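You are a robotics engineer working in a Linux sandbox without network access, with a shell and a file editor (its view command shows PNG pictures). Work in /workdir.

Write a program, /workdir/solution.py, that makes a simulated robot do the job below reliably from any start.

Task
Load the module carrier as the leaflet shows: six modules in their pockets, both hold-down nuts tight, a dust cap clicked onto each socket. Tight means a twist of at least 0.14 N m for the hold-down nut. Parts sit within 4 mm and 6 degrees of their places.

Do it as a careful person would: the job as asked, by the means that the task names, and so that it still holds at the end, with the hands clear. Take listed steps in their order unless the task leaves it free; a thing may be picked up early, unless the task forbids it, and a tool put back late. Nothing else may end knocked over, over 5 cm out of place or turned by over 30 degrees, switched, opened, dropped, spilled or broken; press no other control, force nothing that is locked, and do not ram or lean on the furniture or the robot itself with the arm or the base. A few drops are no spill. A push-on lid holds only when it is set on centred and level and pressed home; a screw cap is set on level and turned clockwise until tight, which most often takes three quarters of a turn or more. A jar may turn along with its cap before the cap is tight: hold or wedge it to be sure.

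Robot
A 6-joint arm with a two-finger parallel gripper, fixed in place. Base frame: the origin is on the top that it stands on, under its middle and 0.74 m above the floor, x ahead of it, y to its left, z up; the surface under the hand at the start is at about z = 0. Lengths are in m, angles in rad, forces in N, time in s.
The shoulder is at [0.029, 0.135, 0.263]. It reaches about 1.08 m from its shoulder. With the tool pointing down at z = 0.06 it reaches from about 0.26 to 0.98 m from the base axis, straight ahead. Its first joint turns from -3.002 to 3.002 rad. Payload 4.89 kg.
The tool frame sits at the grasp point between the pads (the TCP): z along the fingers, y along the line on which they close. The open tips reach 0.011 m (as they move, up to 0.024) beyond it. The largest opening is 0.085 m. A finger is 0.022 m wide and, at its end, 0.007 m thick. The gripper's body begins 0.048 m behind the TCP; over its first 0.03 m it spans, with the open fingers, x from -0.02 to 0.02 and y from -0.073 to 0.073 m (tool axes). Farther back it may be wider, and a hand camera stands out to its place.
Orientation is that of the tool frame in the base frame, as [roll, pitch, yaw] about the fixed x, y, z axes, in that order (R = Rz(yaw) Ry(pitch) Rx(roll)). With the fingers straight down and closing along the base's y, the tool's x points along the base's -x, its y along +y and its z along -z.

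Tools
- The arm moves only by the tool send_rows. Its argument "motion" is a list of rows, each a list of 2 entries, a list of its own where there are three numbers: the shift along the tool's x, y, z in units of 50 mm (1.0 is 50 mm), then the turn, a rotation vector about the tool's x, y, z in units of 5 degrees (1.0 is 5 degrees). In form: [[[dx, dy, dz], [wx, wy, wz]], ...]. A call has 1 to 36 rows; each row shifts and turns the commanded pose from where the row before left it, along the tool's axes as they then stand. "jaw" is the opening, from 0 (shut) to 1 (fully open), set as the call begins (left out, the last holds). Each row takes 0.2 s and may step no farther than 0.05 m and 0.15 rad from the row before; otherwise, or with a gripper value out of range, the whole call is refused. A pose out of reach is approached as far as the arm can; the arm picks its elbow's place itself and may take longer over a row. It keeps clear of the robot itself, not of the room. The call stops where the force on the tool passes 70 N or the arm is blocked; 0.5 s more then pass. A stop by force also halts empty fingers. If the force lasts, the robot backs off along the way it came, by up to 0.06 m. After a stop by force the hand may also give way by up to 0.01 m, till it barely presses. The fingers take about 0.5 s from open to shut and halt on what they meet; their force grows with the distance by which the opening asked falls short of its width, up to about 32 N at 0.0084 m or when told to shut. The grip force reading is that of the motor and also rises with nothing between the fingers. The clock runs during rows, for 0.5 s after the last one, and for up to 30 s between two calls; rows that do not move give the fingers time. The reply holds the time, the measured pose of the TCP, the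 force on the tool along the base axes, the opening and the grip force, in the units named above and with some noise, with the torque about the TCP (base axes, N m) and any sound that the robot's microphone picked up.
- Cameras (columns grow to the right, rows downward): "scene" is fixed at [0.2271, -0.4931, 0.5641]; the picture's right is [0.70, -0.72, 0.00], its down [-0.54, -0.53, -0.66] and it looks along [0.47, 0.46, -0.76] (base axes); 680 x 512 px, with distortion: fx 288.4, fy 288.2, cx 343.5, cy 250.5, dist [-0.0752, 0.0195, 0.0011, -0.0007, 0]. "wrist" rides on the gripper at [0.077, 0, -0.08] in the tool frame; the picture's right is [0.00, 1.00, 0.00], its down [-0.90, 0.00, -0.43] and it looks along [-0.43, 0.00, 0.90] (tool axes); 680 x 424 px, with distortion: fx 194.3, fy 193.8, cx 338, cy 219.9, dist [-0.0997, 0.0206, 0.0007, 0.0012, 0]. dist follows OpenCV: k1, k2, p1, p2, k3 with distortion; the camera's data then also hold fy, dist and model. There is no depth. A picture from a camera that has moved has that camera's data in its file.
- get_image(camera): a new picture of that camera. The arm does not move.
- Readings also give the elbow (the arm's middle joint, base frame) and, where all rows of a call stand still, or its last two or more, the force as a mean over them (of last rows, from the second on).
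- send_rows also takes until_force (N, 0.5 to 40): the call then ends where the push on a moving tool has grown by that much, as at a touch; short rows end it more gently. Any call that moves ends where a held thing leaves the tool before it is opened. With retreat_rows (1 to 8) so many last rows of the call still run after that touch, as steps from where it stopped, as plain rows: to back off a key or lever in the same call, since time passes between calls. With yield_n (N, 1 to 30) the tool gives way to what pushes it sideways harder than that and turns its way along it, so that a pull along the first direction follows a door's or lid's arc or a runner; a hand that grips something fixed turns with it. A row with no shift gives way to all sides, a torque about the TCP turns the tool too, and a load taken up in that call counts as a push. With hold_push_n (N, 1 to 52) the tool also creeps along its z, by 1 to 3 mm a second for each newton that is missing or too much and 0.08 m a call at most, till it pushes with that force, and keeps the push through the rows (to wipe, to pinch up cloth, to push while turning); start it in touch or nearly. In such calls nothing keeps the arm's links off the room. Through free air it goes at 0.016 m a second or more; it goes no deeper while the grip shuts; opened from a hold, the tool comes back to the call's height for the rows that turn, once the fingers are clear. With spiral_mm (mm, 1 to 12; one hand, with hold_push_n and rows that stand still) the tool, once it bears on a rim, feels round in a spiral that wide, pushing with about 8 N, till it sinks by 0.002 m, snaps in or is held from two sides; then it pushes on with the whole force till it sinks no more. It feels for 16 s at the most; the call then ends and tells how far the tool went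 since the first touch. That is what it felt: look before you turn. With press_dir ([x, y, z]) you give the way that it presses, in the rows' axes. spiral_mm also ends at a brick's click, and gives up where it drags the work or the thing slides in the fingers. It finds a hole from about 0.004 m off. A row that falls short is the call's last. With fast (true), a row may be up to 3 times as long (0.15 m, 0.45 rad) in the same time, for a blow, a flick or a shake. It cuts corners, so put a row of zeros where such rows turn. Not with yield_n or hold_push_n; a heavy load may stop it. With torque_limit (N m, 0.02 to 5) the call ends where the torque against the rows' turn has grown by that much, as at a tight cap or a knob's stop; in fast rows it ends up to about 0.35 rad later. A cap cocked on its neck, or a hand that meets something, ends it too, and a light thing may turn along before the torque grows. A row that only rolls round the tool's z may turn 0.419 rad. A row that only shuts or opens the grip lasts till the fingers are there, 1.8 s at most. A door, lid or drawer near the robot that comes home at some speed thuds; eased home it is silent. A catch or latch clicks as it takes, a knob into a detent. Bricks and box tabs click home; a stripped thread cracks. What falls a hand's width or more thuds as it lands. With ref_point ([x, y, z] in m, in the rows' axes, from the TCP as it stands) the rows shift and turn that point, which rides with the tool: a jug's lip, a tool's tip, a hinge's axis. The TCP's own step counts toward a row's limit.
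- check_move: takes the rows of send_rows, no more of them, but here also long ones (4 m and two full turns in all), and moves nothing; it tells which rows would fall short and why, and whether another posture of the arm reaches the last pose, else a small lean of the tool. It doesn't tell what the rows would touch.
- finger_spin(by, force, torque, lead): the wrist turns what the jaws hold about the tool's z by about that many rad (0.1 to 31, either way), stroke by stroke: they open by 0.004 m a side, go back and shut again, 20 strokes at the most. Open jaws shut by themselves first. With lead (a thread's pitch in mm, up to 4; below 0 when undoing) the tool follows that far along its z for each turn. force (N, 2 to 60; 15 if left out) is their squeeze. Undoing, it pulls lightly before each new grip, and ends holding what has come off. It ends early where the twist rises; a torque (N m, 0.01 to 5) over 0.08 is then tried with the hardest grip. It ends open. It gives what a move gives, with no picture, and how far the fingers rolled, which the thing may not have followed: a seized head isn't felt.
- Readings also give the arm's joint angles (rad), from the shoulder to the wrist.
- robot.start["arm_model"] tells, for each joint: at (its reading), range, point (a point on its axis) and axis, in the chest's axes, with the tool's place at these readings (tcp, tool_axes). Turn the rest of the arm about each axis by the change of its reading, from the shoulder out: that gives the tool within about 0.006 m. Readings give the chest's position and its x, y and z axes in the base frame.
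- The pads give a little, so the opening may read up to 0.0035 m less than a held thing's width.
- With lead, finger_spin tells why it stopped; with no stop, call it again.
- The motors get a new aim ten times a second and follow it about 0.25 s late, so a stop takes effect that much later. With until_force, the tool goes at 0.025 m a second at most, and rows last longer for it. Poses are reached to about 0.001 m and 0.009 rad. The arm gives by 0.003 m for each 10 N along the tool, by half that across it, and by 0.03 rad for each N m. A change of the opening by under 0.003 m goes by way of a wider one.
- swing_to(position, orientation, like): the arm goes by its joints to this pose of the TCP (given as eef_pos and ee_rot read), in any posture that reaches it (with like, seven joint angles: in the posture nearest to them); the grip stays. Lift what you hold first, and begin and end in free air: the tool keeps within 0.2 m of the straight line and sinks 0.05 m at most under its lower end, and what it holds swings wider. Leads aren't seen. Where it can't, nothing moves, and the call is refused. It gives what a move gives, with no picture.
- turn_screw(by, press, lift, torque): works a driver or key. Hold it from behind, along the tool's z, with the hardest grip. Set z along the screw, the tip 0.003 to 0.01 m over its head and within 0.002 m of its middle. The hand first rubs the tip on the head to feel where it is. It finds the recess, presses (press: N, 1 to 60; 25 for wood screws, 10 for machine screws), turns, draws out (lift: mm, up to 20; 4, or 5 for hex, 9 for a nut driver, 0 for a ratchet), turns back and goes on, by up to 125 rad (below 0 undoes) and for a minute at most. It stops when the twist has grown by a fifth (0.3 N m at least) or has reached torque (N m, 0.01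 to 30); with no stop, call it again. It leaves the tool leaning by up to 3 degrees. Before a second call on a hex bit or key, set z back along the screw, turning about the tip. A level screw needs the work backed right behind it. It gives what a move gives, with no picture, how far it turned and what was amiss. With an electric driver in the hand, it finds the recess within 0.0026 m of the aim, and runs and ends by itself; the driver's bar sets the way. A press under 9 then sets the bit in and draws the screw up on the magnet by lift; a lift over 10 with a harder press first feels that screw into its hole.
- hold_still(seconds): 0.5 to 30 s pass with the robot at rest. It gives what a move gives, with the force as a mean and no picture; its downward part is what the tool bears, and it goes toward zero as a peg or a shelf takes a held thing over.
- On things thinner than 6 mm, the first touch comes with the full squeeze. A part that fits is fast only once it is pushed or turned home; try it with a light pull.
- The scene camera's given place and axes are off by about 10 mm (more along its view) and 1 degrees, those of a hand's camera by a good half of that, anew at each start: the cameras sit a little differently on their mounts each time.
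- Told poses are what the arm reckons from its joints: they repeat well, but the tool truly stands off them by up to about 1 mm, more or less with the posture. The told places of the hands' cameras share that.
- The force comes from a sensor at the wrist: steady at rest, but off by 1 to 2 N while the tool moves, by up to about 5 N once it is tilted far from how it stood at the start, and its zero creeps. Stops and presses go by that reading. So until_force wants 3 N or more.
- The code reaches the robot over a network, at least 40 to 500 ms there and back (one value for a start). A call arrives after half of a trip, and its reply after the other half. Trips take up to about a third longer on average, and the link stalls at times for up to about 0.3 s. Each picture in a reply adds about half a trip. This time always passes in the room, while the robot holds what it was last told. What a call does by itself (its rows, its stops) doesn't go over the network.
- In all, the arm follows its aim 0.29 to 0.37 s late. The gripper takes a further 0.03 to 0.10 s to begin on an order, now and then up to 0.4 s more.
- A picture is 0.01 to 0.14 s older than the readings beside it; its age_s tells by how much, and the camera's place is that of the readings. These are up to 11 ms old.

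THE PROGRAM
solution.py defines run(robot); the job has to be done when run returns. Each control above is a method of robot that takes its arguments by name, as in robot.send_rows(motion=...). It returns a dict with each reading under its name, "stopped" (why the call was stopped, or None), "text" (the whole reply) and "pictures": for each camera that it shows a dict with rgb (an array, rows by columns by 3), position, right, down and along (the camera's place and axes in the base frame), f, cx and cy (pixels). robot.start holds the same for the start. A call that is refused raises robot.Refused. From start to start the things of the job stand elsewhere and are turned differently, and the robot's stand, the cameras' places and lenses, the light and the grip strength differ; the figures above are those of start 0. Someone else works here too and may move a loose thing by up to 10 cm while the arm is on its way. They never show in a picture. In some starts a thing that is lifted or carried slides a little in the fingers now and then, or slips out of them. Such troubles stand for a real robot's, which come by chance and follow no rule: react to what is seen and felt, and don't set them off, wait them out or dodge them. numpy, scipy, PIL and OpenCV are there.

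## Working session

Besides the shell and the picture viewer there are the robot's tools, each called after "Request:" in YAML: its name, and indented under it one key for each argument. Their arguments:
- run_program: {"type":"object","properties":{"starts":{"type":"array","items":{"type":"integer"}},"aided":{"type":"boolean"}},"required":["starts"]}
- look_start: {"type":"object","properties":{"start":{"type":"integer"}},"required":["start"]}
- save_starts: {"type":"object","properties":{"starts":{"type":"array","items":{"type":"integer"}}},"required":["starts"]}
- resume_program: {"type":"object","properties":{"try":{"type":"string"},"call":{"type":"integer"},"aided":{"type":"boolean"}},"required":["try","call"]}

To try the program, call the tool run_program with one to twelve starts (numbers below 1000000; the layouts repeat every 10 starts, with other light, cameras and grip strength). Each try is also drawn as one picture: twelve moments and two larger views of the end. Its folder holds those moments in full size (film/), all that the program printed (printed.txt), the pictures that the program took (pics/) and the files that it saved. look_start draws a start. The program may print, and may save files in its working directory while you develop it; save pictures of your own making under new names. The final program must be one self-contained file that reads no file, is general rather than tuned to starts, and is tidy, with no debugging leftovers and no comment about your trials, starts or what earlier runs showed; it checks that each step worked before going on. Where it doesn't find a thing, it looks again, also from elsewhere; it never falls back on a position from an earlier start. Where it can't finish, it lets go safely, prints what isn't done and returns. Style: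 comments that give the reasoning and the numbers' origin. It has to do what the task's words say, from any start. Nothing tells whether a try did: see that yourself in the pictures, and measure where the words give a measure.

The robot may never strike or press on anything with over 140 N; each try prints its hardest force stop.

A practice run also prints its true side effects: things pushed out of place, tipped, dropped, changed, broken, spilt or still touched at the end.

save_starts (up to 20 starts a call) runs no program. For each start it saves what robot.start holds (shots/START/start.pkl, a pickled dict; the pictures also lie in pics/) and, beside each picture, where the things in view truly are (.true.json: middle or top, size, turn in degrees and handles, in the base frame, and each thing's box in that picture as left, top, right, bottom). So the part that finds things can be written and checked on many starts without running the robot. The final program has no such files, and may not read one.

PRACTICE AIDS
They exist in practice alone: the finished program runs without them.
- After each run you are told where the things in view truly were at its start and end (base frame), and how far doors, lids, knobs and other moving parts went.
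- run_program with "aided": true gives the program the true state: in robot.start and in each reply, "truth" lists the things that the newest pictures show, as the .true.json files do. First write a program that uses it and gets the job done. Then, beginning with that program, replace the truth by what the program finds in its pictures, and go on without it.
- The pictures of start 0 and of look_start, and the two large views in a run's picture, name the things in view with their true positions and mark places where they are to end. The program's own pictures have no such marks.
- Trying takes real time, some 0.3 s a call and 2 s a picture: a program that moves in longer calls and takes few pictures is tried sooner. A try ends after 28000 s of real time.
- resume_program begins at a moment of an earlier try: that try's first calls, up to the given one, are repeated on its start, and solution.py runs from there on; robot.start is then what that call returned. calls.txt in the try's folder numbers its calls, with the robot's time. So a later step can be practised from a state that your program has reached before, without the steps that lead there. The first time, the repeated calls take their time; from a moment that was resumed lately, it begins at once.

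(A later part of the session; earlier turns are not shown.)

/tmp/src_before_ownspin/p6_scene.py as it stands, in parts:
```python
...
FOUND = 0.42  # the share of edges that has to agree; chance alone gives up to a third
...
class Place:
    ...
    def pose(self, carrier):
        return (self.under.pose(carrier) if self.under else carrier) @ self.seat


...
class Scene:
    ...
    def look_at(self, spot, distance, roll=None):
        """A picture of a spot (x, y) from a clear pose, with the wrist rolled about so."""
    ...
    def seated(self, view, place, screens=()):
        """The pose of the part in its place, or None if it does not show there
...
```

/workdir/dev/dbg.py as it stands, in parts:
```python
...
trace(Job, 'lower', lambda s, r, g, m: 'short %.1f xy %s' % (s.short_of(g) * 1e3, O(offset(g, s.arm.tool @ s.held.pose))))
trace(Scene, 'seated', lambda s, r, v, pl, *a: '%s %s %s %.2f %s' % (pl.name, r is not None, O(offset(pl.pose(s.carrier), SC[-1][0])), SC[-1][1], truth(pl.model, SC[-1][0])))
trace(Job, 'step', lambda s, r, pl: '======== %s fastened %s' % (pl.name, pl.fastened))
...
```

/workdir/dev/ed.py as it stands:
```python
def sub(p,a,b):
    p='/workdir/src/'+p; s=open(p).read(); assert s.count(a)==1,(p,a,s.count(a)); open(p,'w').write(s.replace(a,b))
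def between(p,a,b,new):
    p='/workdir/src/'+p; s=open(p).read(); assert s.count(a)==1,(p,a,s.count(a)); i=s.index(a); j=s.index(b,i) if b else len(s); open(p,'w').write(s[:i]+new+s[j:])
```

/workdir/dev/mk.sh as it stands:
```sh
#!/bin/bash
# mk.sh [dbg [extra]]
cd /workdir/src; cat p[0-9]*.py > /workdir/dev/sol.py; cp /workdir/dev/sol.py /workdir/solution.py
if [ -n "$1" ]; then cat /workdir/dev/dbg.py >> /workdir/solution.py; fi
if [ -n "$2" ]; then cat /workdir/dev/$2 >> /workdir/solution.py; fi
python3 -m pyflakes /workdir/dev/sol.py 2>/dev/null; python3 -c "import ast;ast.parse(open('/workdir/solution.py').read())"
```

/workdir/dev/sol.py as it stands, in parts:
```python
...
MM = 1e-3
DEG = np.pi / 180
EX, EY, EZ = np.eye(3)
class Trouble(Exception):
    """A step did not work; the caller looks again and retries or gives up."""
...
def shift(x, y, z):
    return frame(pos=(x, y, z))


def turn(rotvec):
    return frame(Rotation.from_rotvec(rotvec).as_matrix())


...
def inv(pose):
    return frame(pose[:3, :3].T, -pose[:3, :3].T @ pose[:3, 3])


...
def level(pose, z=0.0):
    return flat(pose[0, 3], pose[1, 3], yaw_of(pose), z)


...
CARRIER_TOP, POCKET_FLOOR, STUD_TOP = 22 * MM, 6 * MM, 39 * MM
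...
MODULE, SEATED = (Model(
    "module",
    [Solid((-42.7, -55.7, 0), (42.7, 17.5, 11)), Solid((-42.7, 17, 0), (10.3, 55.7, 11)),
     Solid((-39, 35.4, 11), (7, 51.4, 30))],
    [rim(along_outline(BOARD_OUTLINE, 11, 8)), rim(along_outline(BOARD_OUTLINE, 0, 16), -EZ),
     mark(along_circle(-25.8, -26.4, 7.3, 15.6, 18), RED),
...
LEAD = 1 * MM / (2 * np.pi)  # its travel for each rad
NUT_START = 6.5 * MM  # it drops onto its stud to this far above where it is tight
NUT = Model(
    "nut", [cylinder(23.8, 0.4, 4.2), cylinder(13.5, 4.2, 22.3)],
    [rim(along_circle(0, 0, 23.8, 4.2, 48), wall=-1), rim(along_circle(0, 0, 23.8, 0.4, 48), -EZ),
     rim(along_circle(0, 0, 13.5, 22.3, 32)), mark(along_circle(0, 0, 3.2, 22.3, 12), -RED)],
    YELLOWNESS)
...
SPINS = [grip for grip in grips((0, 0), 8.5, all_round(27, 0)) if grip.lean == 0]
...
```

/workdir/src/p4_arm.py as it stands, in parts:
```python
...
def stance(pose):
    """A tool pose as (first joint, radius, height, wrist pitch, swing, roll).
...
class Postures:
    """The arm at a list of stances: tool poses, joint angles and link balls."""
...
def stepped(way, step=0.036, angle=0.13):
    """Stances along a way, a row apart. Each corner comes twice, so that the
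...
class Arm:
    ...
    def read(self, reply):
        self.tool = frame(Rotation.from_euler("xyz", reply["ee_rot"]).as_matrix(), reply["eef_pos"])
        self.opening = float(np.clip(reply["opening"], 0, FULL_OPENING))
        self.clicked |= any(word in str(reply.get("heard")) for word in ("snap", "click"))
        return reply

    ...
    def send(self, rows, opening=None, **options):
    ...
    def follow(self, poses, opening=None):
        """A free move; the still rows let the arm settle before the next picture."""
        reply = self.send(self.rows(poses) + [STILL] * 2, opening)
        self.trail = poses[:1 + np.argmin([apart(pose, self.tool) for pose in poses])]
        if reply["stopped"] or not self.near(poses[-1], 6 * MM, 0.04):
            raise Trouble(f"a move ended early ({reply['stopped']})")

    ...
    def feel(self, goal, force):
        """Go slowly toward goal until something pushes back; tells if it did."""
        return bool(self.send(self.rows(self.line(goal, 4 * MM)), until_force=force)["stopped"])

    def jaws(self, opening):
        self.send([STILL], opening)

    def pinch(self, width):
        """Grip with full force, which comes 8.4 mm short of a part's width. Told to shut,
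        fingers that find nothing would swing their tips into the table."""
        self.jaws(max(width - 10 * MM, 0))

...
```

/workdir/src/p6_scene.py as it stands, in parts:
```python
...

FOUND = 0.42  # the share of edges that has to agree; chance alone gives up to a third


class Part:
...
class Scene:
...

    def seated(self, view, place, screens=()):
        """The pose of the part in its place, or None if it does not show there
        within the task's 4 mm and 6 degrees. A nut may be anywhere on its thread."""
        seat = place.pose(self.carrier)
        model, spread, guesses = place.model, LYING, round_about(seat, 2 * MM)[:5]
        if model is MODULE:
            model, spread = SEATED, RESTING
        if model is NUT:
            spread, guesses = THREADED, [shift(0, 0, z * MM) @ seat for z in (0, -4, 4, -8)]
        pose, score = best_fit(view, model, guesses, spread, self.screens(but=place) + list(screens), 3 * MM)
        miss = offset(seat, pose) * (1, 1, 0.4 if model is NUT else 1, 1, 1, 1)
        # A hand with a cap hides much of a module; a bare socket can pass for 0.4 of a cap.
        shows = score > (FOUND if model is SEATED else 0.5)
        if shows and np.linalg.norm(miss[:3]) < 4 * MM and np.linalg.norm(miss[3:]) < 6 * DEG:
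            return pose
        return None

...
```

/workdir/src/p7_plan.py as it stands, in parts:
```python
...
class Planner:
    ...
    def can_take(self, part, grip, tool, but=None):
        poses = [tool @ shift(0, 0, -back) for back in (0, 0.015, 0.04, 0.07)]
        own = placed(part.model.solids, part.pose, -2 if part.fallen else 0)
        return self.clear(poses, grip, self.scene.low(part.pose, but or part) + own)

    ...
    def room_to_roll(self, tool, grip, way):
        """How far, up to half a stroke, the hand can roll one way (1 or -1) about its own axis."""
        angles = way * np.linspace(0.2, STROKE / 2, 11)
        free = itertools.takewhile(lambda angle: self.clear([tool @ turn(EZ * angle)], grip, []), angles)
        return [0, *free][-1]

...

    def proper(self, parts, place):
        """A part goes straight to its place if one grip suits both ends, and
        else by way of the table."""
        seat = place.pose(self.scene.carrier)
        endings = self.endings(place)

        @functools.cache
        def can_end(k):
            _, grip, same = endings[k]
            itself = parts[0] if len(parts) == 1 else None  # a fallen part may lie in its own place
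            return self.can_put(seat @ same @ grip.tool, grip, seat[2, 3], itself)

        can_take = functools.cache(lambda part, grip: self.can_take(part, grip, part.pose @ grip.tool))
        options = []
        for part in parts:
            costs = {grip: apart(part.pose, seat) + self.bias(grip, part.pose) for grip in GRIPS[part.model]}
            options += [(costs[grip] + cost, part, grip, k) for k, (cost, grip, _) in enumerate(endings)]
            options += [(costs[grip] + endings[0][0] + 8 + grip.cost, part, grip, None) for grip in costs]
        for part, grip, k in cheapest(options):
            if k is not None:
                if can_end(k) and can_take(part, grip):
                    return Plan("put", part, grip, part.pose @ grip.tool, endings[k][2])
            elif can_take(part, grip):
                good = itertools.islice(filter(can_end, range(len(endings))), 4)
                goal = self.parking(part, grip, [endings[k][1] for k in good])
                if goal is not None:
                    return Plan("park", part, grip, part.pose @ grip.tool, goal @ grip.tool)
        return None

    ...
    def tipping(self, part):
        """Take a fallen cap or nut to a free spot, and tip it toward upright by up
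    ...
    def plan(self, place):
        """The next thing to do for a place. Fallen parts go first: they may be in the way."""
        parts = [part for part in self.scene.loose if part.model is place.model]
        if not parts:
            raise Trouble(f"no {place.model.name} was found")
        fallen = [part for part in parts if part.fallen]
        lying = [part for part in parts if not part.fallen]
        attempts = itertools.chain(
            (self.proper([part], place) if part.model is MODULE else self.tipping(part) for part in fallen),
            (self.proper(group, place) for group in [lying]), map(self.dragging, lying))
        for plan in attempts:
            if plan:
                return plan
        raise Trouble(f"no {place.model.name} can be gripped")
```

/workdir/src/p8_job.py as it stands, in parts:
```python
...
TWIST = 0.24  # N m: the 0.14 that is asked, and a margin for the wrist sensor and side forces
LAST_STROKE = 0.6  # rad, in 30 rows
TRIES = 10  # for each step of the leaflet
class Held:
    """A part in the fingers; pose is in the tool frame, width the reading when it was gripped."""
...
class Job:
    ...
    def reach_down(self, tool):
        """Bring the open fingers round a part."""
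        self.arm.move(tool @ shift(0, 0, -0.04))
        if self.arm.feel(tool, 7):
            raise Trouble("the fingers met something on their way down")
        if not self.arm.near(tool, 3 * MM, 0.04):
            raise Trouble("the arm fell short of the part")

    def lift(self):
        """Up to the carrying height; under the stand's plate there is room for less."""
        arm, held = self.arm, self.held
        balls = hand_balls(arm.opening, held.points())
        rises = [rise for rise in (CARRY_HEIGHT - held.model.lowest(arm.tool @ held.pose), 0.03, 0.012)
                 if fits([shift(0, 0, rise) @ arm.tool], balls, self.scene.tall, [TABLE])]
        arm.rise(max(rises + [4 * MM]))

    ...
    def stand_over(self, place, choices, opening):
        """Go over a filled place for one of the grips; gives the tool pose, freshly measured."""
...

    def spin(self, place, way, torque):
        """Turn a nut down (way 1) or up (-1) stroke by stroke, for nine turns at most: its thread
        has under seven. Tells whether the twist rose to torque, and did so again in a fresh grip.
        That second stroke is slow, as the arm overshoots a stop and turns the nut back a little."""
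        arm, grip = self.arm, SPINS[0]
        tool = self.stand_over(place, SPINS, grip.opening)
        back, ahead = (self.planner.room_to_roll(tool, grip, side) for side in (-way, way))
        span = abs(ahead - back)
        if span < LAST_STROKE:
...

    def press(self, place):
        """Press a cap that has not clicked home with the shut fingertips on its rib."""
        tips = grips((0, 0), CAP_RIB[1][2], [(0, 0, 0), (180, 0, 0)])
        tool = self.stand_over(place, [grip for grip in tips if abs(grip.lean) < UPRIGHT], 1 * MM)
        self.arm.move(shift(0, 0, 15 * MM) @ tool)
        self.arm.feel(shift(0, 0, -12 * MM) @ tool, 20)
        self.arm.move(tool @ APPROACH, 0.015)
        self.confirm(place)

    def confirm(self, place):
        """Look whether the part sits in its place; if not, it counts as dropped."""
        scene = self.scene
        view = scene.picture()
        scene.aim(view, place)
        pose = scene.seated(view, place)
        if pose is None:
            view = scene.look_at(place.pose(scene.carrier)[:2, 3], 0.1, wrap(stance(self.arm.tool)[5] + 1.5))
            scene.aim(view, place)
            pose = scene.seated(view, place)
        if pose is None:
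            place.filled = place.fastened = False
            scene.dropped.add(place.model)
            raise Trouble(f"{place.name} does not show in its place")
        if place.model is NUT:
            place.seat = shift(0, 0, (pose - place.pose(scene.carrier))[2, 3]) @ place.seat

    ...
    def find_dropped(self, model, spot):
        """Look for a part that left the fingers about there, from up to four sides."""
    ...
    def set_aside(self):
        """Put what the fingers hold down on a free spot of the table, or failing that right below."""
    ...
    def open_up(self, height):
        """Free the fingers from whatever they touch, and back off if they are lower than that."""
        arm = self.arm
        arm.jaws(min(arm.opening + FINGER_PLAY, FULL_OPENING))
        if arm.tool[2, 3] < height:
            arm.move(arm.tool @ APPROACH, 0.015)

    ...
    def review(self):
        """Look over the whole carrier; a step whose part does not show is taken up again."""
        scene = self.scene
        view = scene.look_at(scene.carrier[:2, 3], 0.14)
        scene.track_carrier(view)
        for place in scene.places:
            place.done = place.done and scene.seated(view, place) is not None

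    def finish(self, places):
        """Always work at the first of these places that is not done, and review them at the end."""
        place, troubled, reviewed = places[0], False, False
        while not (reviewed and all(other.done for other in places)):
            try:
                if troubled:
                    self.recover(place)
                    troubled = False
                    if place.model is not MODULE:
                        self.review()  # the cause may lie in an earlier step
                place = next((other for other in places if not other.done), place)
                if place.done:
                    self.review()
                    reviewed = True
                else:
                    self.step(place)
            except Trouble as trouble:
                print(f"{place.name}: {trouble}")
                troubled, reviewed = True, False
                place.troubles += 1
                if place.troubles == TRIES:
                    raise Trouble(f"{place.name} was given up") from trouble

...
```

```bash
cd /workdir && cat runs/035_start106/printed.txt | head -22
```

```text
start [711.6, 249.3, 62.4] rot [-3.14, 0.002] F [-0.7, -0.1, 0.3] T [0.01, -0.08, 0.03] j -2.293 op 0.0392 t 374.8 None
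V1 pinch  [711.9, 249.6, 62.6] rot [-3.138, 0.0] F [0.9, 1.2, 0.6] T [0.04, -0.04, 0.03] j -2.293 op 0.0267 t 376.1 None
V1 STROKE [711.8, 250.2, 61.7] rot [-3.14, -0.002] F [1.5, 2.4, 0.2] T [-0.04, -0.03, 0.06] j 2.101 op 0.0267 t 383.8 None
V1 back   [711.3, 249.4, 61.5] rot [3.138, -0.002] F [-0.6, -0.2, 0.1] T [0.01, -0.08, 0.02] j -2.302 op 0.0388 t 388.7 None
V1 pinch  [711.6, 249.8, 61.8] rot [3.141, -0.003] F [2.7, -0.3, -0.2] T [0.0, -0.08, 0.05] j -2.3 op 0.0252 t 390.7 None
V1 STROKE [711.7, 250.2, 61.1] rot [3.14, -0.002] F [1.3, 2.9, 0.1] T [0.14, -0.12, 0.04] j 2.101 op 0.0252 t 398.4 None
V1 back   [711.4, 249.5, 60.9] rot [3.14, 0.002] F [-0.1, 0.0, 0.4] T [-0.04, 0.0, 0.01] j -2.297 op 0.0392 t 403.2 None
V1 pinch  [711.7, 249.9, 61.2] rot [3.141, 0.002] F [0.8, 1.5, 0.7] T [0.05, -0.05, 0.03] j -2.295 op 0.0267 t 404.5 None
V1 STROKE [711.7, 250.2, 60.5] rot [3.142, 0.002] F [0.2, 0.3, -0.1] T [0.01, 0.01, 0.05] j 2.101 op 0.0267 t 412.2 None
V1 back   [711.4, 249.4, 60.4] rot [3.138, 0.004] F [-0.4, -0.2, 0.1] T [0.01, -0.03, 0.02] j -2.302 op 0.0388 t 417.4 None
V1 pinch  [711.8, 249.7, 60.6] rot [3.14, 0.004] F [1.0, 1.7, 1.1] T [0.1, -0.09, 0.01] j -2.302 op 0.026 t 418.7 None
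V1 STROKE [711.4, 249.4, 60.1] rot [3.141, 0.002] F [-0.6, 0.7, 3.5] T [-0.03, 0.0, 0.05] j 2.1 op 0.0252 t 426.4 None
V1 back   [711.8, 249.6, 58.9] rot [3.14, 0.002] F [-0.7, -0.3, 0.2] T [0.02, -0.08, 0.02] j -2.3 op 0.0392 t 431.1 None
V2 pinch  [711.9, 249.7, 59.1] rot [-3.141, 0.0] F [-0.1, 0.6, 0.6] T [0.04, -0.08, 0.02] j -2.3 op 0.0267 t 432.4 None
V2 STROKE [711.8, 250.2, 58.5] rot [-3.142, -0.005] F [0.3, 0.3, 0.2] T [-0.06, -0.02, 0.04] j 2.096 op 0.0267 t 440.1 None
V2 back   [711.7, 249.7, 59.4] rot [-3.14, 0.007] F [-0.2, -0.4, 0.5] T [0.03, -0.02, 0.03] j -2.304 op 0.0388 t 444.9 None
V2 pinch  [711.7, 249.8, 59.6] rot [-3.14, 0.007] F [-0.4, 0.2, 0.6] T [0.0, -0.04, 0.01] j -2.304 op 0.0265 t 446.2 None
V2 STROKE [711.6, 250.2, 58.9] rot [-3.137, -0.007] F [-0.2, -0.6, 0.5] T [0.03, 0.0, 0.06] j 2.089 op 0.0265 t 453.9 None
V2 back   [711.7, 250.2, 59.0] rot [-3.138, 0.012] F [-0.1, 0.0, 0.1] T [-0.03, 0.01, 0.02] j -2.302 op 0.0392 t 458.7 None
V2 pinch  [711.6, 250.0, 59.2] rot [-3.138, 0.012] F [-0.3, 0.1, 0.1] T [-0.03, -0.02, 0.01] j -2.302 op 0.026 t 461.0 None
V2 STROKE [711.5, 250.0, 58.5] rot [-3.136, -0.005] F [-1.1, 0.2, 0.4] T [-0.03, -0.11, 0.05] j 2.091 op 0.026 t 468.7 None
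V2 back   [711.5, 249.9, 59.3] rot [-3.136, 0.007] F [-0.3, -0.2, 0.4] T [0.02, -0.03, 0.0] j -2.297 op 0.0392 t 473.5 None
```

```bash
cd /workdir && cp -r src /tmp/src_before_yield && python3 - <<'E'
import sys; sys.path.insert(0,'dev')
from ed import *
between('p8_job.py','    def spin(self, place, way, torque):','    def press(self, place):','''    def strokes(self, place, way, torque):
        """Turn a nut down (way 1) or up (-1) for nine turns at most: its thread has under seven.
        After each stroke, with the nut still in the grip, gives the height that it should
        have by then, and for how many strokes running the twist has risen to torque."""
        arm, grip = self.arm, SPINS[0]
        tool = self.stand_over(place, SPINS, grip.opening)
        back, ahead = (self.planner.room_to_roll(tool, grip, side) for side in (-way, way))
        if abs(ahead - back) < LAST_STROKE:
            raise Trouble(f"there is no room to turn {place.name}")
        self.reach_down(tool)
        first = height = place.seat[2, 3] - CARRIER_TOP
        stops = 0
        while abs(height - first) < 18 * np.pi * LEAD:
            # The fingers find the stud's axis better than the camera. The hand stays where they
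            # lead it and gives way as it turns, or it would drag the loose carrier about.
            rise = np.clip(height, 0, NUT_START) - first
            start = shift(*(arm.tool - tool)[:2, 3], rise) @ tool @ turn(EZ * back)
            arm.follow(Postures(stepped([stance(arm.tool), stance(start)])[1:]).tools)
            arm.pinch(grip.width)
            if arm.opening < grip.width - 4.5 * MM:
                raise Trouble(f"the fingers missed {place.name}")
            if stops:
                # The arm overshoots a stop and comes back, which loosens a nut; less so when slow.
                ending = arm.roll(way * LAST_STROKE, 0.02, torque_limit=torque)
            else:
                ending = arm.roll(ahead - back, 0.13, torque_limit=torque, yield_n=2)
            if ending and "torque" not in ending:
                raise Trouble(f"{place.name} did not turn: {ending}")
            height -= (ahead - back) * LEAD
            stops = stops + 1 if ending else 0
            yield height, stops
            arm.jaws(grip.opening)

    def tighten(self, place):
        """A nut is tight when the twist has risen, and does so again in a fresh grip."""
        tight = any(stops == 2 for _, stops in self.strokes(place, 1, TWIST))
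        self.open_up(0.08)
        self.confirm(place)
        if not tight or place.seat[2, 3] > CARRIER_TOP + NUT_START / 2:
            raise Trouble(f"{place.name} is not tight")

    def take_off(self, place):
        """Undo a nut and lay it on the table. It is pulled at the end of a stroke,
        as a new grip can turn it back into its thread."""
        arm, grip = self.arm, SPINS[0]
        place.done = False
        self.scene.look_at(place.pose(self.scene.carrier)[:2, 3], 0.1)
        self.confirm(place)
        if not any(height > NUT_START + 1 * MM and not arm.feel(shift(0, 0, place.mouth) @ arm.tool, 4)
                   for height, _ in self.strokes(place, -1, 2 * TWIST)):
            raise Trouble(f"{place.name} does not come off")
        self.held = Held(NUT, grip, inv(grip.tool), arm.opening)
        self.lift()
        place.filled, place.seat = False, level(place.seat, CARRIER_TOP + NUT_START)
        self.set_aside()
        self.find_dropped(NUT, arm.tool[:2, 3])

''')
sub('p8_job.py','LAST_STROKE = 0.6  # rad, in 30 rows','LAST_STROKE = 0.6  # rad: a nut goes from loose to tight within 25 degrees')
sub('p4_arm.py','''    def jaws(self, opening):''','''    def roll(self, angle, pace, **options):
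        """Turn about the tool's own axis, by up to pace a row; tells why it stopped, if it did."""
        count = int(np.ceil(abs(angle) / pace))
        return self.send([[[0, 0, 0], [0, 0, angle / count / (5 * DEG)]]] * count, **options)["stopped"]

    def jaws(self, opening):''')
# stricter first look
sub('p6_scene.py','''    def seated(self, view, place, screens=()):''','''    def seated(self, view, place, screens=(), least=FOUND):''')
sub('p6_scene.py','''        # A hand with a cap hides much of a module; a bare socket can pass for 0.4 of a cap.
        shows = score > (FOUND if model is SEATED else 0.5)''','''        # A bare socket can pass for 0.4 of a cap.
        shows = score > max(least, 0 if model is SEATED else 0.5)''')
sub('p6_scene.py','''chance alone gives up to a third
''','''chance alone gives up to a third
SURE = 0.65  # a module that is propped on its pocket's rim can pass for half of a seated one
''')
sub('p8_job.py','''        pose = scene.seated(view, place)
        if pose is None:
            view =''','''        pose = scene.seated(view, place, least=SURE)
        if pose is None:
            view =''')
sub('p8_job.py','place.done = place.done and scene.seated(view, place) is not None','place.done = place.done and scene.seated(view, place, least=SURE) is not None')
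sub('p8_job.py','''                place = next((other for other in places if not other.done), place)''',
'''                # Modules that are in doubt go first: one that is out may lie over another's pocket.
                place = min((other for other in places if not other.done), default=place,
                            key=lambda other: not (other.model is MODULE and other.filled))''')
sub('p7_plan.py','''    def proper(self, parts, place):
        """A part goes straight to its place if one grip suits both ends, and
        else by way of the table."""''','''    def proper(self, parts, place, straight=True):
        """A part may go straight to its place if one grip suits both ends, and
        else goes by way of the table."""''')
sub('p7_plan.py','''                if can_end(k) and can_take(part, grip):''','''                if straight and can_end(k) and can_take(part, grip):''')
sub('p7_plan.py','''            (self.proper([part], place) if part.model is MODULE else self.tipping(part) for part in fallen),''',
'''            (self.proper([part], place, len(fallen) == 1) if part.model is MODULE else self.tipping(part)
             for part in fallen),''')
s=open('dev/dbg.py').read()
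s=s.replace("lambda s, r, v, pl, *a: '%s %s %s %.2f %s'","lambda s, r, v, pl, *a, **k: '%s %s %s %.2f %s'")
open('dev/dbg.py','w').write(s)
E
grep -n "0.65" src/*.py; sed -n '/def send_rows/,/^    def finger\|^def /p' dev/mock.py | sed -n 10,70p
```

```text
src/p6_scene.py:6:SURE = 0.65  # a module that is propped on its pocket's rim can pass for half of a seated one
src/p6_scene.py:334:        if score < 0.65:
                for t in s.things:
                    if min(x.distance(tip) for x in placed(t.model.solids,t.pose))<.011 :
                        G=[g for g in GRIPS[t.model]+DRAGS[t.model]]
                        if t.model is NUT: s.op=.027
                        else:
                            g=min(G,key=lambda g:min(np.linalg.norm(offset(t.pose@q@g.tool,s.tool)*(1,1,1,.05,.05,.05)) for q in SAME[t.model])); s.op=g.width
                        s.held=t; s.rel=inv(s.tool)@t.pose; s.threaded=t if t.pose[2,3]>.02 else None
            elif not shut:
                s.op=jaw*.085
                if s.held:
                    t=s.held; s.held=None; z=s.support(t,t.pose); t.pose=level(t.pose,z)
        if 'torque_limit' in k:
            assert len(motion)<36 or True
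            t=s.threaded=s.held; assert t.model is NUT
            for r in motion:
                d=np.r_[np.array(r[0])*.05,np.array(r[1])*5*DEG]
                if np.linalg.norm(d[:3])>.05 or np.linalg.norm(d[3:])>.15: raise Refused('step')
                s.tool=s.tool@nudge(d); s.clock+=.2
                z=min(t.pose[2,3]-d[5]*LEAD,CARRIER_TOP+NUT_START); t.pose=level(t.pose,max(z,CARRIER_TOP+.0003)); s.rel=inv(s.tool)@t.pose
                if z<CARRIER_TOP+.0003:
                    if s.rng.random()<POP/2:
                        m=[o for o in s.things if o.model is MODULE][s.rng.integers(6)]; m.pose=s.free(m,m.pose,.1); s.events.append('POP')
                    return s.reply(stopped='the torque grew')
            s.events.append('stroke%d'%len(motion))
            return s.reply()
        for r in motion:
            d=np.r_[np.array(r[0])*.05,np.array(r[1])*5*DEG]
            if np.linalg.norm(d[:3])>.05 or np.linalg.norm(d[3:])>.15: raise Refused('step')
            s.tool=s.tool@nudge(d); s.clock+=.2
            j=Postures([stance(s.tool)])
            if np.abs(j.tools[0]-s.tool).max()>1e-4 or j.joints[0,2]<1e-3: s.events.append('UNREACH')
            hb=hand_balls(s.op); c=apply(s.tool,hb[:,:3])
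            for t in s.things:
                if t is not s.held and np.linalg.norm(t.pose[:3,3]-s.tool[:3,3])<.2 and min((x.distance(c)-hb[:,3]).min() for x in placed(t.model.solids,t.pose))<-.002: s.events.append('HIT %s %d'%(t.model.name,s.clock))
            if s.held:
                t=s.held; t.pose=s.tool@s.rel; z=s.support(t,t.pose); low=t.model.lowest(t.pose)-t.model.lowest(np.eye(4))
                if low<z-1e-4:
                    if not until_force: s.events.append('RAM %s %.4f'%(t.model.name,low-z))
                    s.tool=shift(0,0,z-low)@s.tool; t.pose=s.tool@s.rel
                    return s.reply(stopped='force',heard='snap' if t.model is CAP and z>0 else None)
                if low>.03 and s.rng.random()<s.pdrop:
                    s.held=None; s.op=s.asked; p=s.free(t,t.pose,.05); t.pose=p; s.events.append('drop '+t.model.name); return s.reply(stopped='left')
        if not s.held and len(motion)>6 and s.rng.random()<s.pmove:
            loose=[t for t in s.things if t.pose[2,3]<.001]
            if loose:
                t=min(loose,key=lambda t:apart(t.pose,s.tool))
                if s.tool[2,3]>.06: t.pose=s.free(t,t.pose,.1); s.events.append('move '+t.model.name)
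        return s.reply()
    def free(s,t,pose,r):
        for i in range(3000):
            p=flat(*(pose[:2,3]+s.rng.uniform(-1,1,2)*r*(.7+i/500)),yaw_of(pose)+s.rng.uniform(-.3,.3)); P=apply(p,t.model.hull)
            S=placed(CARRIER.solids,s.carrier)+placed(LEAFLET_SOLIDS,s.L['leaflet'])+[WALL.at(s.L['leaflet'])]+STAND+[x for o in s.things if o is not t for x in placed(o.model.solids,o.pose)]
            if min(x.distance(P).min() for x in S)>.006: return p
    def finger_spin(s,**k):
```

```bash
cd /workdir && dev/mk.sh dbg; awk 'length>110' dev/sol.py; cd dev; (POP=1 timeout 550 python3 mock.py 0 0 4 2>&1 | tail -5 | cut -c1-900) & (timeout 550 python3 mock.py 0 0 6 2>&1 | tail -5| cut -c1-600); wait
```

```text
The carrier is loaded.
## 6 6 14 clock 904 pics 109 cpu 19 put:m-8 park:m38 drag:m30 put:m-30 stroke34 put:n15 put:c8
module 5: module 5 does not show in its place
module 3: module 3 does not show in its place
module 6: module 6 does not show in its place
The carrier is loaded.
## 4 4 14 clock 8220 pics 386 cpu 57 put:m8 put:m-8 put:m22 stroke34 POP put:m-15 put:n15 put:c-8
```

Request:
run_program:
  starts: [124,126,134,136,144,146,154,156,164,166]

```text
start 124: the program ran to its end; ended at 369 s after 191 calls; force stops 0; side effects: none; picture: runs/036_start124/film.png
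truly, at the start (base frame, m): module carrier middle [0.47, 0.027, 0.02], turned -48.0 degrees; tested control module middle [0.237, 0.133, 0.015], turned -55.0 degrees; tested control module middle [0.086, 0.176, 0.015], turned -48.0 degrees; tested control module middle [0.422, 0.342, 0.015], turned -160.0 degrees; tested control module middle [0.118, 0.329, 0.015], turned 38.0 degrees; tested control module middle [0.705, -0.124, 0.015], turned -78.0 degrees; tested control module middle [0.919, -0.216, 0.015], turned 1.0 degrees; dust cap middle [0.727, -0.374, 0.011], turned 91.0 degrees; dust cap middle [0.689, -0.286, 0.011], turned -14.0 degrees; dust cap middle [0.569, -0.365, 0.011], turned 143.0 degrees; dust cap middle [0.305, -0.24, 0.011], turned -146.0 degrees; dust cap middle [0.378, -0.259, 0.011], turned 47.0 degrees; dust cap middle [0.327, -0.349, 0.011], turned 31.0 degrees; hold-down nut middle [0.411, -0.368, 0.011], turned 39.0 degrees; hold-down nut middle [0.263, -0.122, 0.011], turned 92.0 degrees
truly, at the end (base frame, m): module carrier middle [0.47, 0.027, 0.02], turned -48.0 degrees; tested control module middle [0.493, -0.091, 0.021], turned 132.0 degrees; tested control module middle [0.424, -0.015, 0.021], turned 132.0 degrees; tested control module middle [0.484, 0.384, 0.015], turned -162.0 degrees; tested control module middle [0.518, 0.069, 0.021], turned -48.0 degrees; tested control module middle [0.449, 0.146, 0.021], turned -48.0 degrees; tested control module middle [0.587, -0.006, 0.021], turned -48.0 degrees; dust cap middle [0.727, -0.374, 0.011], turned 91.0 degrees; dust cap middle [0.689, -0.286, 0.011], turned -14.0 degrees; dust cap middle [0.569, -0.365, 0.011], turned 143.0 degrees; dust cap middle [0.305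, -0.24, 0.011], turned -146.0 degrees; dust cap middle [0.378, -0.259, 0.011], turned 47.0 degrees; dust cap middle [0.327, -0.349, 0.011], turned 31.0 degrees; hold-down nut middle [0.411, -0.368, 0.011], turned 39.0 degrees; hold-down nut middle [0.263, -0.122, 0.011], turned 92.0 degrees; leaflet middle [0.698, 0.189, 0.133], turned -46.0 degrees
module 6: no module can be gripped
module 6: no module can be gripped
module 6: no module can be gripped
module 6: no module can be gripped
module 6: no module can be gripped
module 6: no module can be gripped
module 6: no module can be gripped
module 6: no module can be gripped
module 6: no module can be gripped
module 6: no module can be gripped
Stopped, as module 6 was given up. Not done: module 6, nut 1, nut 2, cap 1, cap 2, cap 3, cap 4, cap 5, cap 6.

start 126: the program ran to its end; ended at 1597 s after 815 calls; force stops 0; side effects: none; picture: runs/036_start126/film.png
truly, at the start (base frame, m): module carrier middle [0.675, 0.214, 0.02], turned -137.0 degrees; tested control module middle [0.574, 0.502, 0.015], turned -33.0 degrees; tested control module middle [0.834, 0.677, 0.015], turned -75.0 degrees; tested control module middle [0.889, 0.378, 0.015], turned -160.0 degrees; tested control module middle [0.975, 0.524, 0.015], turned 149.0 degrees; tested control module middle [0.53, 0.014, 0.015], turned -131.0 degrees; tested control module middle [0.442, -0.185, 0.015], turned 44.0 degrees; dust cap middle [0.455, 0.352, 0.011], turned -60.0 degrees; dust cap middle [0.387, 0.183, 0.011], turned 64.0 degrees; dust cap middle [0.334, 0.275, 0.011], turned -74.0 degrees; dust cap middle [0.288, 0.123, 0.011], turned -144.0 degrees; dust cap middle [0.443, 0.082, 0.011], turned 120.0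 degrees; dust cap middle [0.325, 0.072, 0.011], turned 82.0 degrees; hold-down nut middle [0.406, 0.035, 0.011], turned 41.0 degrees; hold-down nut middle [0.276, -0.078, 0.011], turned -28.0 degrees
truly, at the end (base frame, m): module carrier middle [0.681, 0.211, 0.02], turned -131.0 degrees; tested control module middle [0.799, 0.248, 0.021], turned -131.0 degrees; tested control module middle [0.7, 0.331, 0.021], turned 51.0 degrees; tested control module middle [0.661, 0.092, 0.021], turned -131.0 degrees; tested control module middle [0.633, 0.252, 0.021], turned 49.0 degrees; tested control module middle [0.73, 0.168, 0.021], turned -130.0 degrees; tested control module middle [0.565, 0.175, 0.021], turned 50.0 degrees; dust cap middle [0.843, 0.231, 0.039], turned -131.0 degrees; dust cap middle [0.705, 0.075, 0.039], turned 49.0 degrees; dust cap middle [0.521, 0.191, 0.039], turned -130.0 degrees; dust cap middle [0.656, 0.346, 0.039], turned -129.0 degrees; dust cap middle [0.774, 0.152, 0.039], turned 49.0 degrees; dust cap middle [0.589, 0.269, 0.039], turned -131.0 degrees; hold-down nut middle [0.714, 0.25, 0.034], turned -33.0 degrees; hold-down nut middle [0.647, 0.172, 0.034], turned -96.0 degrees; leaflet middle [0.862, 0.042, 0.133], turned -135.0 degrees
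module 3: module 3 does not show in its place
module 4: module 4 does not show in its place
The carrier is loaded.

start 134: the program ran to its end; ended at 960 s after 430 calls; force stops 0; side effects: none; picture: runs/036_start134/film.png
truly, at the start (base frame, m): module carrier middle [0.47, 0.027, 0.02], turned -48.0 degrees; tested control module middle [0.237, 0.133, 0.015], turned -55.0 degrees; tested control module middle [0.086, 0.176, 0.015], turned -48.0 degrees; tested control module middle [0.422, 0.342, 0.015], turned -160.0 degrees; tested control module middle [0.118, 0.329, 0.015], turned 38.0 degrees; tested control module middle [0.705, -0.124, 0.015], turned -78.0 degrees; tested control module middle [0.919, -0.216, 0.015], turned 1.0 degrees; dust cap middle [0.727, -0.374, 0.011], turned 91.0 degrees; dust cap middle [0.689, -0.286, 0.011], turned -14.0 degrees; dust cap middle [0.569, -0.365, 0.011], turned 143.0 degrees; dust cap middle [0.305, -0.24, 0.011], turned -146.0 degrees; dust cap middle [0.378, -0.259, 0.011], turned 47.0 degrees; dust cap middle [0.327, -0.349, 0.011], turned 31.0 degrees; hold-down nut middle [0.411, -0.368, 0.011], turned 39.0 degrees; hold-down nut middle [0.263, -0.122, 0.011], turned 92.0 degrees
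truly, at the end (base frame, m): module carrier middle [0.467, 0.028, 0.02], turned -48.0 degrees; tested control module middle [0.49, -0.093, 0.021], turned 132.0 degrees; tested control module middle [0.353, 0.061, 0.021], turned 132.0 degrees; tested control module middle [0.421, -0.016, 0.021], turned 132.0 degrees; tested control module middle [0.516, 0.07, 0.021], turned -48.0 degrees; tested control module middle [0.446, 0.147, 0.021], turned -48.0 degrees; tested control module middle [0.585, -0.007, 0.021], turned -48.0 degrees; dust cap middle [0.331, 0.019, 0.039], turned 133.0 degrees; dust cap middle [0.607, 0.035, 0.039], turned -48.0 degrees; dust cap middle [0.468, -0.134, 0.039], turned -48.0 degrees; dust cap middle [0.538, 0.111, 0.039], turned -48.0 degrees; dust cap middle [0.468, 0.188, 0.039], turned -48.0 degrees; dust cap middle [0.399, -0.057, 0.039], turned -48.0 degrees; hold-down nut middle [0.433, 0.066, 0.034], turned -115.0 degrees; hold-down nut middle [0.502, -0.011, 0.034], turned 74.0 degrees; leaflet middle [0.698, 0.189, 0.133], turned -46.0 degrees
cap 6: a move ended early (stopped in row 15: the held thing left the tool; the commanded pose is now the measured one)
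The carrier is loaded.

start 136: the program ran to its end; ended at 942 s after 414 calls; force stops 0; side effects: none; picture: runs/036_start136/film.png
truly, at the start (base frame, m): module carrier middle [0.675, 0.214, 0.02], turned -137.0 degrees; tested control module middle [0.574, 0.502, 0.015], turned -33.0 degrees; tested control module middle [0.834, 0.677, 0.015], turned -75.0 degrees; tested control module middle [0.889, 0.378, 0.015], turned -160.0 degrees; tested control module middle [0.975, 0.524, 0.015], turned 149.0 degrees; tested control module middle [0.53, 0.014, 0.015], turned -131.0 degrees; tested control module middle [0.442, -0.185, 0.015], turned 44.0 degrees; dust cap middle [0.455, 0.352, 0.011], turned -60.0 degrees; dust cap middle [0.387, 0.183, 0.011], turned 64.0 degrees; dust cap middle [0.334, 0.275, 0.011], turned -74.0 degrees; dust cap middle [0.288, 0.123, 0.011], turned -144.0 degrees; dust cap middle [0.443, 0.082, 0.011], turned 120.0 degrees; dust cap middle [0.325, 0.072, 0.011], turned 82.0 degrees; hold-down nut middle [0.406, 0.035, 0.011], turned 41.0 degrees; hold-down nut middle [0.276, -0.078, 0.011], turned -28.0 degrees
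truly, at the end (base frame, m): module carrier middle [0.674, 0.214, 0.02], turned -137.0 degrees; tested control module middle [0.793, 0.237, 0.021], turned -137.0 degrees; tested control module middle [0.707, 0.331, 0.021], turned 42.0 degrees; tested control module middle [0.555, 0.189, 0.021], turned 43.0 degrees; tested control module middle [0.631, 0.26, 0.021], turned 43.0 degrees; tested control module middle [0.717, 0.166, 0.021], turned -137.0 degrees; tested control module middle [0.641, 0.096, 0.021], turned -137.0 degrees; dust cap middle [0.835, 0.216, 0.039], turned -137.0 degrees; dust cap middle [0.683, 0.075, 0.039], turned 43.0 degrees; dust cap middle [0.514, 0.211, 0.039], turned -137.0 degrees; dust cap middle [0.665, 0.352, 0.039], turned -138.0 degrees; dust cap middle [0.759, 0.145, 0.039], turned 43.0 degrees; dust cap middle [0.589, 0.281, 0.039], turned -137.0 degrees; hold-down nut middle [0.711, 0.249, 0.034], turned -125.0 degrees; hold-down nut middle [0.636, 0.178, 0.034], turned -132.0 degrees; leaflet middle [0.862, 0.042, 0.133], turned -135.0 degrees
module 5: a move ended early (stopped in row 1: the held thing left the tool; the commanded pose is now the measured one)
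module 6: a move ended early (stopped in row 7: the held thing left the tool; the commanded pose is now the measured one)
The carrier is loaded.

start 144: the program ran to its end; ended at 1055 s after 420 calls; force stops 0; side effects: none; picture: runs/036_start144/film.png
truly, at the start (base frame, m): module carrier middle [0.47, 0.027, 0.02], turned -48.0 degrees; tested control module middle [0.237, 0.133, 0.015], turned -55.0 degrees; tested control module middle [0.086, 0.176, 0.015], turned -48.0 degrees; tested control module middle [0.422, 0.342, 0.015], turned -160.0 degrees; tested control module middle [0.118, 0.329, 0.015], turned 38.0 degrees; tested control module middle [0.705, -0.124, 0.015], turned -78.0 degrees; tested control module middle [0.919, -0.216, 0.015], turned 1.0 degrees; dust cap middle [0.727, -0.374, 0.011], turned 91.0 degrees; dust cap middle [0.689, -0.286, 0.011], turned -14.0 degrees; dust cap middle [0.569, -0.365, 0.011], turned 143.0 degrees; dust cap middle [0.305, -0.24, 0.011], turned -146.0 degrees; dust cap middle [0.378, -0.259, 0.011], turned 47.0 degrees; dust cap middle [0.327, -0.349, 0.011], turned 31.0 degrees; hold-down nut middle [0.411, -0.368, 0.011], turned 39.0 degrees; hold-down nut middle [0.263, -0.122, 0.011], turned 92.0 degrees; leaflet middle [0.698, 0.189, 0.133], turned -46.0 degrees
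truly, at the end (base frame, m): module carrier middle [0.468, 0.027, 0.02], turned -48.0 degrees; tested control module middle [0.42, -0.016, 0.021], turned 132.0 degrees; tested control module middle [0.352, 0.06, 0.021], turned 132.0 degrees; tested control module middle [0.49, -0.091, 0.021], turned 133.0 degrees; tested control module middle [0.515, 0.071, 0.021], turned -48.0 degrees; tested control module middle [0.446, 0.147, 0.021], turned -48.0 degrees; tested control module middle [0.585, -0.006, 0.021], turned -48.0 degrees; dust cap middle [0.33, 0.018, 0.039], turned -48.0 degrees; dust cap middle [0.607, 0.036, 0.039], turned -47.0 degrees; dust cap middle [0.468, -0.133, 0.039], turned 132.0 degrees; dust cap middle [0.537, 0.112, 0.039], turned -47.0 degrees; dust cap middle [0.468, 0.188, 0.039], turned -48.0 degrees; dust cap middle [0.398, -0.058, 0.039], turned -48.0 degrees; hold-down nut middle [0.433, 0.065, 0.034], turned -6.0 degrees; hold-down nut middle [0.502, -0.011, 0.034], turned 110.0 degrees; leaflet middle [0.698, 0.189, 0.133], turned -46.0 degrees
module 4: a move ended early (stopped in row 7: the held thing left the tool; the commanded pose is now the measured one)
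module 4: a move ended early (stopped in row 8: the held thing left the tool; the commanded pose is now the measured one)
The carrier is loaded.

start 146: the program ran to its end; ended at 968 s after 403 calls; force stops 0; side effects: none; picture: runs/036_start146/film.png
truly, at the start (base frame, m): module carrier middle [0.675, 0.214, 0.02], turned -137.0 degrees; tested control module middle [0.574, 0.502, 0.015], turned -33.0 degrees; tested control module middle [0.834, 0.677, 0.015], turned -75.0 degrees; tested control module middle [0.889, 0.378, 0.015], turned -160.0 degrees; tested control module middle [0.975, 0.524, 0.015], turned 149.0 degrees; tested control module middle [0.53, 0.014, 0.015], turned -131.0 degrees; tested control module middle [0.442, -0.185, 0.015], turned 44.0 degrees; dust cap middle [0.455, 0.352, 0.011], turned -60.0 degrees; dust cap middle [0.387, 0.183, 0.011], turned 65.0 degrees; dust cap middle [0.334, 0.275, 0.011], turned -74.0 degrees; dust cap middle [0.288, 0.123, 0.011], turned -144.0 degrees; dust cap middle [0.443, 0.082, 0.011], turned 120.0 degrees; dust cap middle [0.325, 0.072, 0.011], turned 82.0 degrees; hold-down nut middle [0.406, 0.035, 0.011], turned 41.0 degrees; hold-down nut middle [0.276, -0.078, 0.011], turned -28.0 degrees; leaflet middle [0.862, 0.042, 0.133], turned -135.0 degrees
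truly, at the end (base frame, m): module carrier middle [0.673, 0.214, 0.02], turned -137.0 degrees; tested control module middle [0.792, 0.238, 0.021], turned -137.0 degrees; tested control module middle [0.706, 0.33, 0.021], turned 43.0 degrees; tested control module middle [0.555, 0.191, 0.021], turned 44.0 degrees; tested control module middle [0.631, 0.26, 0.021], turned 43.0 degrees; tested control module middle [0.716, 0.168, 0.021], turned -137.0 degrees; tested control module middle [0.641, 0.097, 0.021], turned -136.0 degrees; dust cap middle [0.834, 0.217, 0.039], turned -137.0 degrees; dust cap middle [0.683, 0.077, 0.039], turned 44.0 degrees; dust cap middle [0.514, 0.211, 0.039], turned -136.0 degrees; dust cap middle [0.664, 0.351, 0.039], turned -137.0 degrees; dust cap middle [0.758, 0.147, 0.039], turned 43.0 degrees; dust cap middle [0.589, 0.281, 0.039], turned -137.0 degrees; hold-down nut middle [0.711, 0.249, 0.034], turned -123.0 degrees; hold-down nut middle [0.636, 0.179, 0.034], turned -130.0 degrees; leaflet middle [0.862, 0.042, 0.133], turned -135.0 degrees
The carrier is loaded.

start 154: the program ran to its end; ended at 2170 s after 858 calls; force stops 1, the hardest at 70 N; side effects: none; picture: runs/036_start154/film.png
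truly, at the start (base frame, m): module carrier middle [0.47, 0.027, 0.02], turned -48.0 degrees; tested control module middle [0.237, 0.133, 0.015], turned -55.0 degrees; tested control module middle [0.086, 0.176, 0.015], turned -48.0 degrees; tested control module middle [0.422, 0.342, 0.015], turned -160.0 degrees; tested control module middle [0.118, 0.329, 0.015], turned 38.0 degrees; tested control module middle [0.705, -0.124, 0.015], turned -78.0 degrees; tested control module middle [0.919, -0.216, 0.015], turned 1.0 degrees; dust cap middle [0.727, -0.374, 0.011], turned 91.0 degrees; dust cap middle [0.689, -0.286, 0.011], turned -14.0 degrees; dust cap middle [0.569, -0.365, 0.011], turned 143.0 degrees; dust cap middle [0.305, -0.24, 0.011], turned -146.0 degrees; dust cap middle [0.378, -0.259, 0.011], turned 47.0 degrees; dust cap middle [0.327, -0.349, 0.011], turned 31.0 degrees; hold-down nut middle [0.411, -0.368, 0.011], turned 39.0 degrees; hold-down nut middle [0.263, -0.122, 0.011], turned 92.0 degrees
truly, at the end (base frame, m): module carrier middle [0.462, 0.036, 0.02], turned -45.0 degrees; tested control module middle [0.491, -0.081, 0.021], turned 135.0 degrees; tested control module middle [0.345, 0.062, 0.021], turned 135.0 degrees; tested control module middle [0.419, -0.01, 0.021], turned 135.0 degrees; tested control module middle [0.508, 0.081, 0.021], turned -45.0 degrees; tested control module middle [0.435, 0.156, 0.021], turned -45.0 degrees; tested control module middle [0.581, 0.009, 0.021], turned -44.0 degrees; dust cap middle [0.326, 0.02, 0.039], turned -45.0 degrees; dust cap middle [0.6, 0.052, 0.039], turned -44.0 degrees; dust cap middle [0.472, -0.124, 0.039], turned -45.0 degrees; dust cap middle [0.527, 0.124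, 0.039], turned -45.0 degrees; dust cap middle [0.455, 0.198, 0.039], turned 135.0 degrees; dust cap middle [0.399, -0.053, 0.039], turned -45.0 degrees; hold-down nut middle [0.426, 0.072, 0.034], turned 20.0 degrees; hold-down nut middle [0.499, 0.0, 0.034], turned 162.0 degrees; leaflet middle [0.698, 0.189, 0.133], turned -46.0 degrees
module 6: the fingers missed the module
nut 1: nut 1 did not turn: stopped in row 29: the force on the tool passed its limit at 70 N (the readings are from after the stop); the commanded pose is now the measured one
module 2: module 2 does not show in its place
module 3: module 3 does not show in its place
nut 2: the nut does not show between the fingers
module 4: module 4 does not show in its place
cap 4: a move ended early (stopped in row 7: the held thing left the tool; the commanded pose is now the measured one)
The carrier is loaded.

start 156: the program ran to its end; ended at 988 s after 393 calls; force stops 0; side effects: none; picture: runs/036_start156/film.png
truly, at the start (base frame, m): module carrier middle [0.675, 0.214, 0.02], turned -137.0 degrees; tested control module middle [0.574, 0.502, 0.015], turned -33.0 degrees; tested control module middle [0.834, 0.677, 0.015], turned -75.0 degrees; tested control module middle [0.889, 0.378, 0.015], turned -160.0 degrees; tested control module middle [0.975, 0.524, 0.015], turned 149.0 degrees; tested control module middle [0.53, 0.014, 0.015], turned -131.0 degrees; tested control module middle [0.442, -0.185, 0.015], turned 44.0 degrees; dust cap middle [0.455, 0.352, 0.011], turned -60.0 degrees; dust cap middle [0.387, 0.183, 0.011], turned 64.0 degrees; dust cap middle [0.334, 0.275, 0.011], turned -74.0 degrees; dust cap middle [0.288, 0.123, 0.011],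 turned -144.0 degrees; dust cap middle [0.443, 0.082, 0.011], turned 120.0 degrees; dust cap middle [0.325, 0.072, 0.011], turned 82.0 degrees; hold-down nut middle [0.406, 0.035, 0.011], turned 41.0 degrees; hold-down nut middle [0.276, -0.078, 0.011], turned -28.0 degrees
truly, at the end (base frame, m): module carrier middle [0.674, 0.214, 0.02], turned -137.0 degrees; tested control module middle [0.793, 0.237, 0.021], turned -137.0 degrees; tested control module middle [0.706, 0.33, 0.021], turned 43.0 degrees; tested control module middle [0.555, 0.188, 0.021], turned 43.0 degrees; tested control module middle [0.63, 0.259, 0.021], turned 43.0 degrees; tested control module middle [0.717, 0.167, 0.021], turned -137.0 degrees; tested control module middle [0.642, 0.096, 0.021], turned -137.0 degrees; dust cap middle [0.834, 0.216, 0.039], turned -137.0 degrees; dust cap middle [0.683, 0.075, 0.039], turned 43.0 degrees; dust cap middle [0.513, 0.21, 0.039], turned -137.0 degrees; dust cap middle [0.664, 0.351, 0.039], turned -137.0 degrees; dust cap middle [0.759, 0.145, 0.039], turned 43.0 degrees; dust cap middle [0.588, 0.28, 0.039], turned -137.0 degrees; hold-down nut middle [0.711, 0.249, 0.034], turned -125.0 degrees; hold-down nut middle [0.636, 0.179, 0.034], turned -105.0 degrees; leaflet middle [0.862, 0.042, 0.133], turned -135.0 degrees
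The carrier is loaded.

start 164: the program ran to its end; ended at 915 s after 396 calls; force stops 0; side effects: none; picture: runs/036_start164/film.png
truly, at the start (base frame, m): module carrier middle [0.47, 0.027, 0.02], turned -48.0 degrees; tested control module middle [0.237, 0.133, 0.015], turned -55.0 degrees; tested control module middle [0.086, 0.176, 0.015], turned -48.0 degrees; tested control module middle [0.422, 0.342, 0.015], turned -160.0 degrees; tested control module middle [0.118, 0.329, 0.015], turned 38.0 degrees; tested control module middle [0.705, -0.124, 0.015], turned -78.0 degrees; tested control module middle [0.919, -0.216, 0.015], turned 1.0 degrees; dust cap middle [0.727, -0.374, 0.011], turned 91.0 degrees; dust cap middle [0.689, -0.286, 0.011], turned -14.0 degrees; dust cap middle [0.569, -0.365, 0.011], turned 143.0 degrees; dust cap middle [0.305, -0.24, 0.011], turned -146.0 degrees; dust cap middle [0.378, -0.259, 0.011], turned 47.0 degrees; dust cap middle [0.327, -0.349, 0.011], turned 31.0 degrees; hold-down nut middle [0.411, -0.368, 0.011], turned 39.0 degrees; hold-down nut middle [0.263, -0.122, 0.011], turned 92.0 degrees; leaflet middle [0.698, 0.189, 0.133], turned -46.0 degrees
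truly, at the end (base frame, m): module carrier middle [0.468, 0.028, 0.02], turned -48.0 degrees; tested control module middle [0.49, -0.091, 0.021], turned 133.0 degrees; tested control module middle [0.352, 0.061, 0.021], turned 133.0 degrees; tested control module middle [0.422, -0.015, 0.021], turned 133.0 degrees; tested control module middle [0.515, 0.071, 0.021], turned -48.0 degrees; tested control module middle [0.446, 0.147, 0.021], turned -48.0 degrees; tested control module middle [0.584, -0.005, 0.021], turned -47.0 degrees; dust cap middle [0.331, 0.019, 0.039], turned -48.0 degrees; dust cap middle [0.606, 0.037, 0.039], turned -47.0 degrees; dust cap middle [0.469, -0.133, 0.039], turned 133.0 degrees; dust cap middle [0.537, 0.112, 0.039], turned 132.0 degrees; dust cap middle [0.468, 0.188, 0.039], turned -48.0 degrees; dust cap middle [0.401, -0.057, 0.039], turned -47.0 degrees; hold-down nut middle [0.433, 0.066, 0.034], turned -129.0 degrees; hold-down nut middle [0.502, -0.01, 0.034], turned 76.0 degrees; leaflet middle [0.698, 0.189, 0.133], turned -46.0 degrees
The carrier is loaded.

start 166: the program ran to its end; ended at 928 s after 410 calls; force stops 0; side effects: none; picture: runs/036_start166/film.png
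truly, at the start (base frame, m): module carrier middle [0.675, 0.214, 0.02], turned -137.0 degrees; tested control module middle [0.574, 0.502, 0.015], turned -33.0 degrees; tested control module middle [0.834, 0.677, 0.015], turned -75.0 degrees; tested control module middle [0.889, 0.378, 0.015], turned -160.0 degrees; tested control module middle [0.975, 0.524, 0.015], turned 149.0 degrees; tested control module middle [0.53, 0.014, 0.015], turned -131.0 degrees; tested control module middle [0.442, -0.185, 0.015], turned 44.0 degrees; dust cap middle [0.455, 0.352, 0.011], turned -60.0 degrees; dust cap middle [0.387, 0.183, 0.011], turned 65.0 degrees; dust cap middle [0.334, 0.275, 0.011], turned -74.0 degrees; dust cap middle [0.288, 0.123, 0.011], turned -144.0 degrees; dust cap middle [0.443, 0.082, 0.011], turned 120.0 degrees; dust cap middle [0.325, 0.072, 0.011], turned 82.0 degrees; hold-down nut middle [0.406, 0.035, 0.011], turned 41.0 degrees; hold-down nut middle [0.276, -0.078, 0.011], turned -28.0 degrees; leaflet middle [0.862, 0.042, 0.133], turned -135.0 degrees
truly, at the end (base frame, m): module carrier middle [0.673, 0.214, 0.02], turned -137.0 degrees; tested control module middle [0.791, 0.238, 0.021], turned -137.0 degrees; tested control module middle [0.703, 0.331, 0.021], turned 43.0 degrees; tested control module middle [0.552, 0.19, 0.021], turned 43.0 degrees; tested control module middle [0.628, 0.261, 0.021], turned 43.0 degrees; tested control module middle [0.715, 0.167, 0.021], turned -137.0 degrees; tested control module middle [0.64, 0.097, 0.021], turned -137.0 degrees; dust cap middle [0.833, 0.216, 0.039], turned -137.0 degrees; dust cap middle [0.682, 0.076, 0.039], turned 43.0 degrees; dust cap middle [0.511, 0.211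, 0.039], turned 43.0 degrees; dust cap middle [0.662, 0.352, 0.039], turned -137.0 degrees; dust cap middle [0.757, 0.146, 0.039], turned 43.0 degrees; dust cap middle [0.587, 0.282, 0.039], turned -137.0 degrees; hold-down nut middle [0.71, 0.249, 0.034], turned 175.0 degrees; hold-down nut middle [0.635, 0.179, 0.034], turned -130.0 degrees; leaflet middle [0.862, 0.042, 0.133], turned -135.0 degrees
module 2: the fingers missed the module
The carrier is loaded.
```

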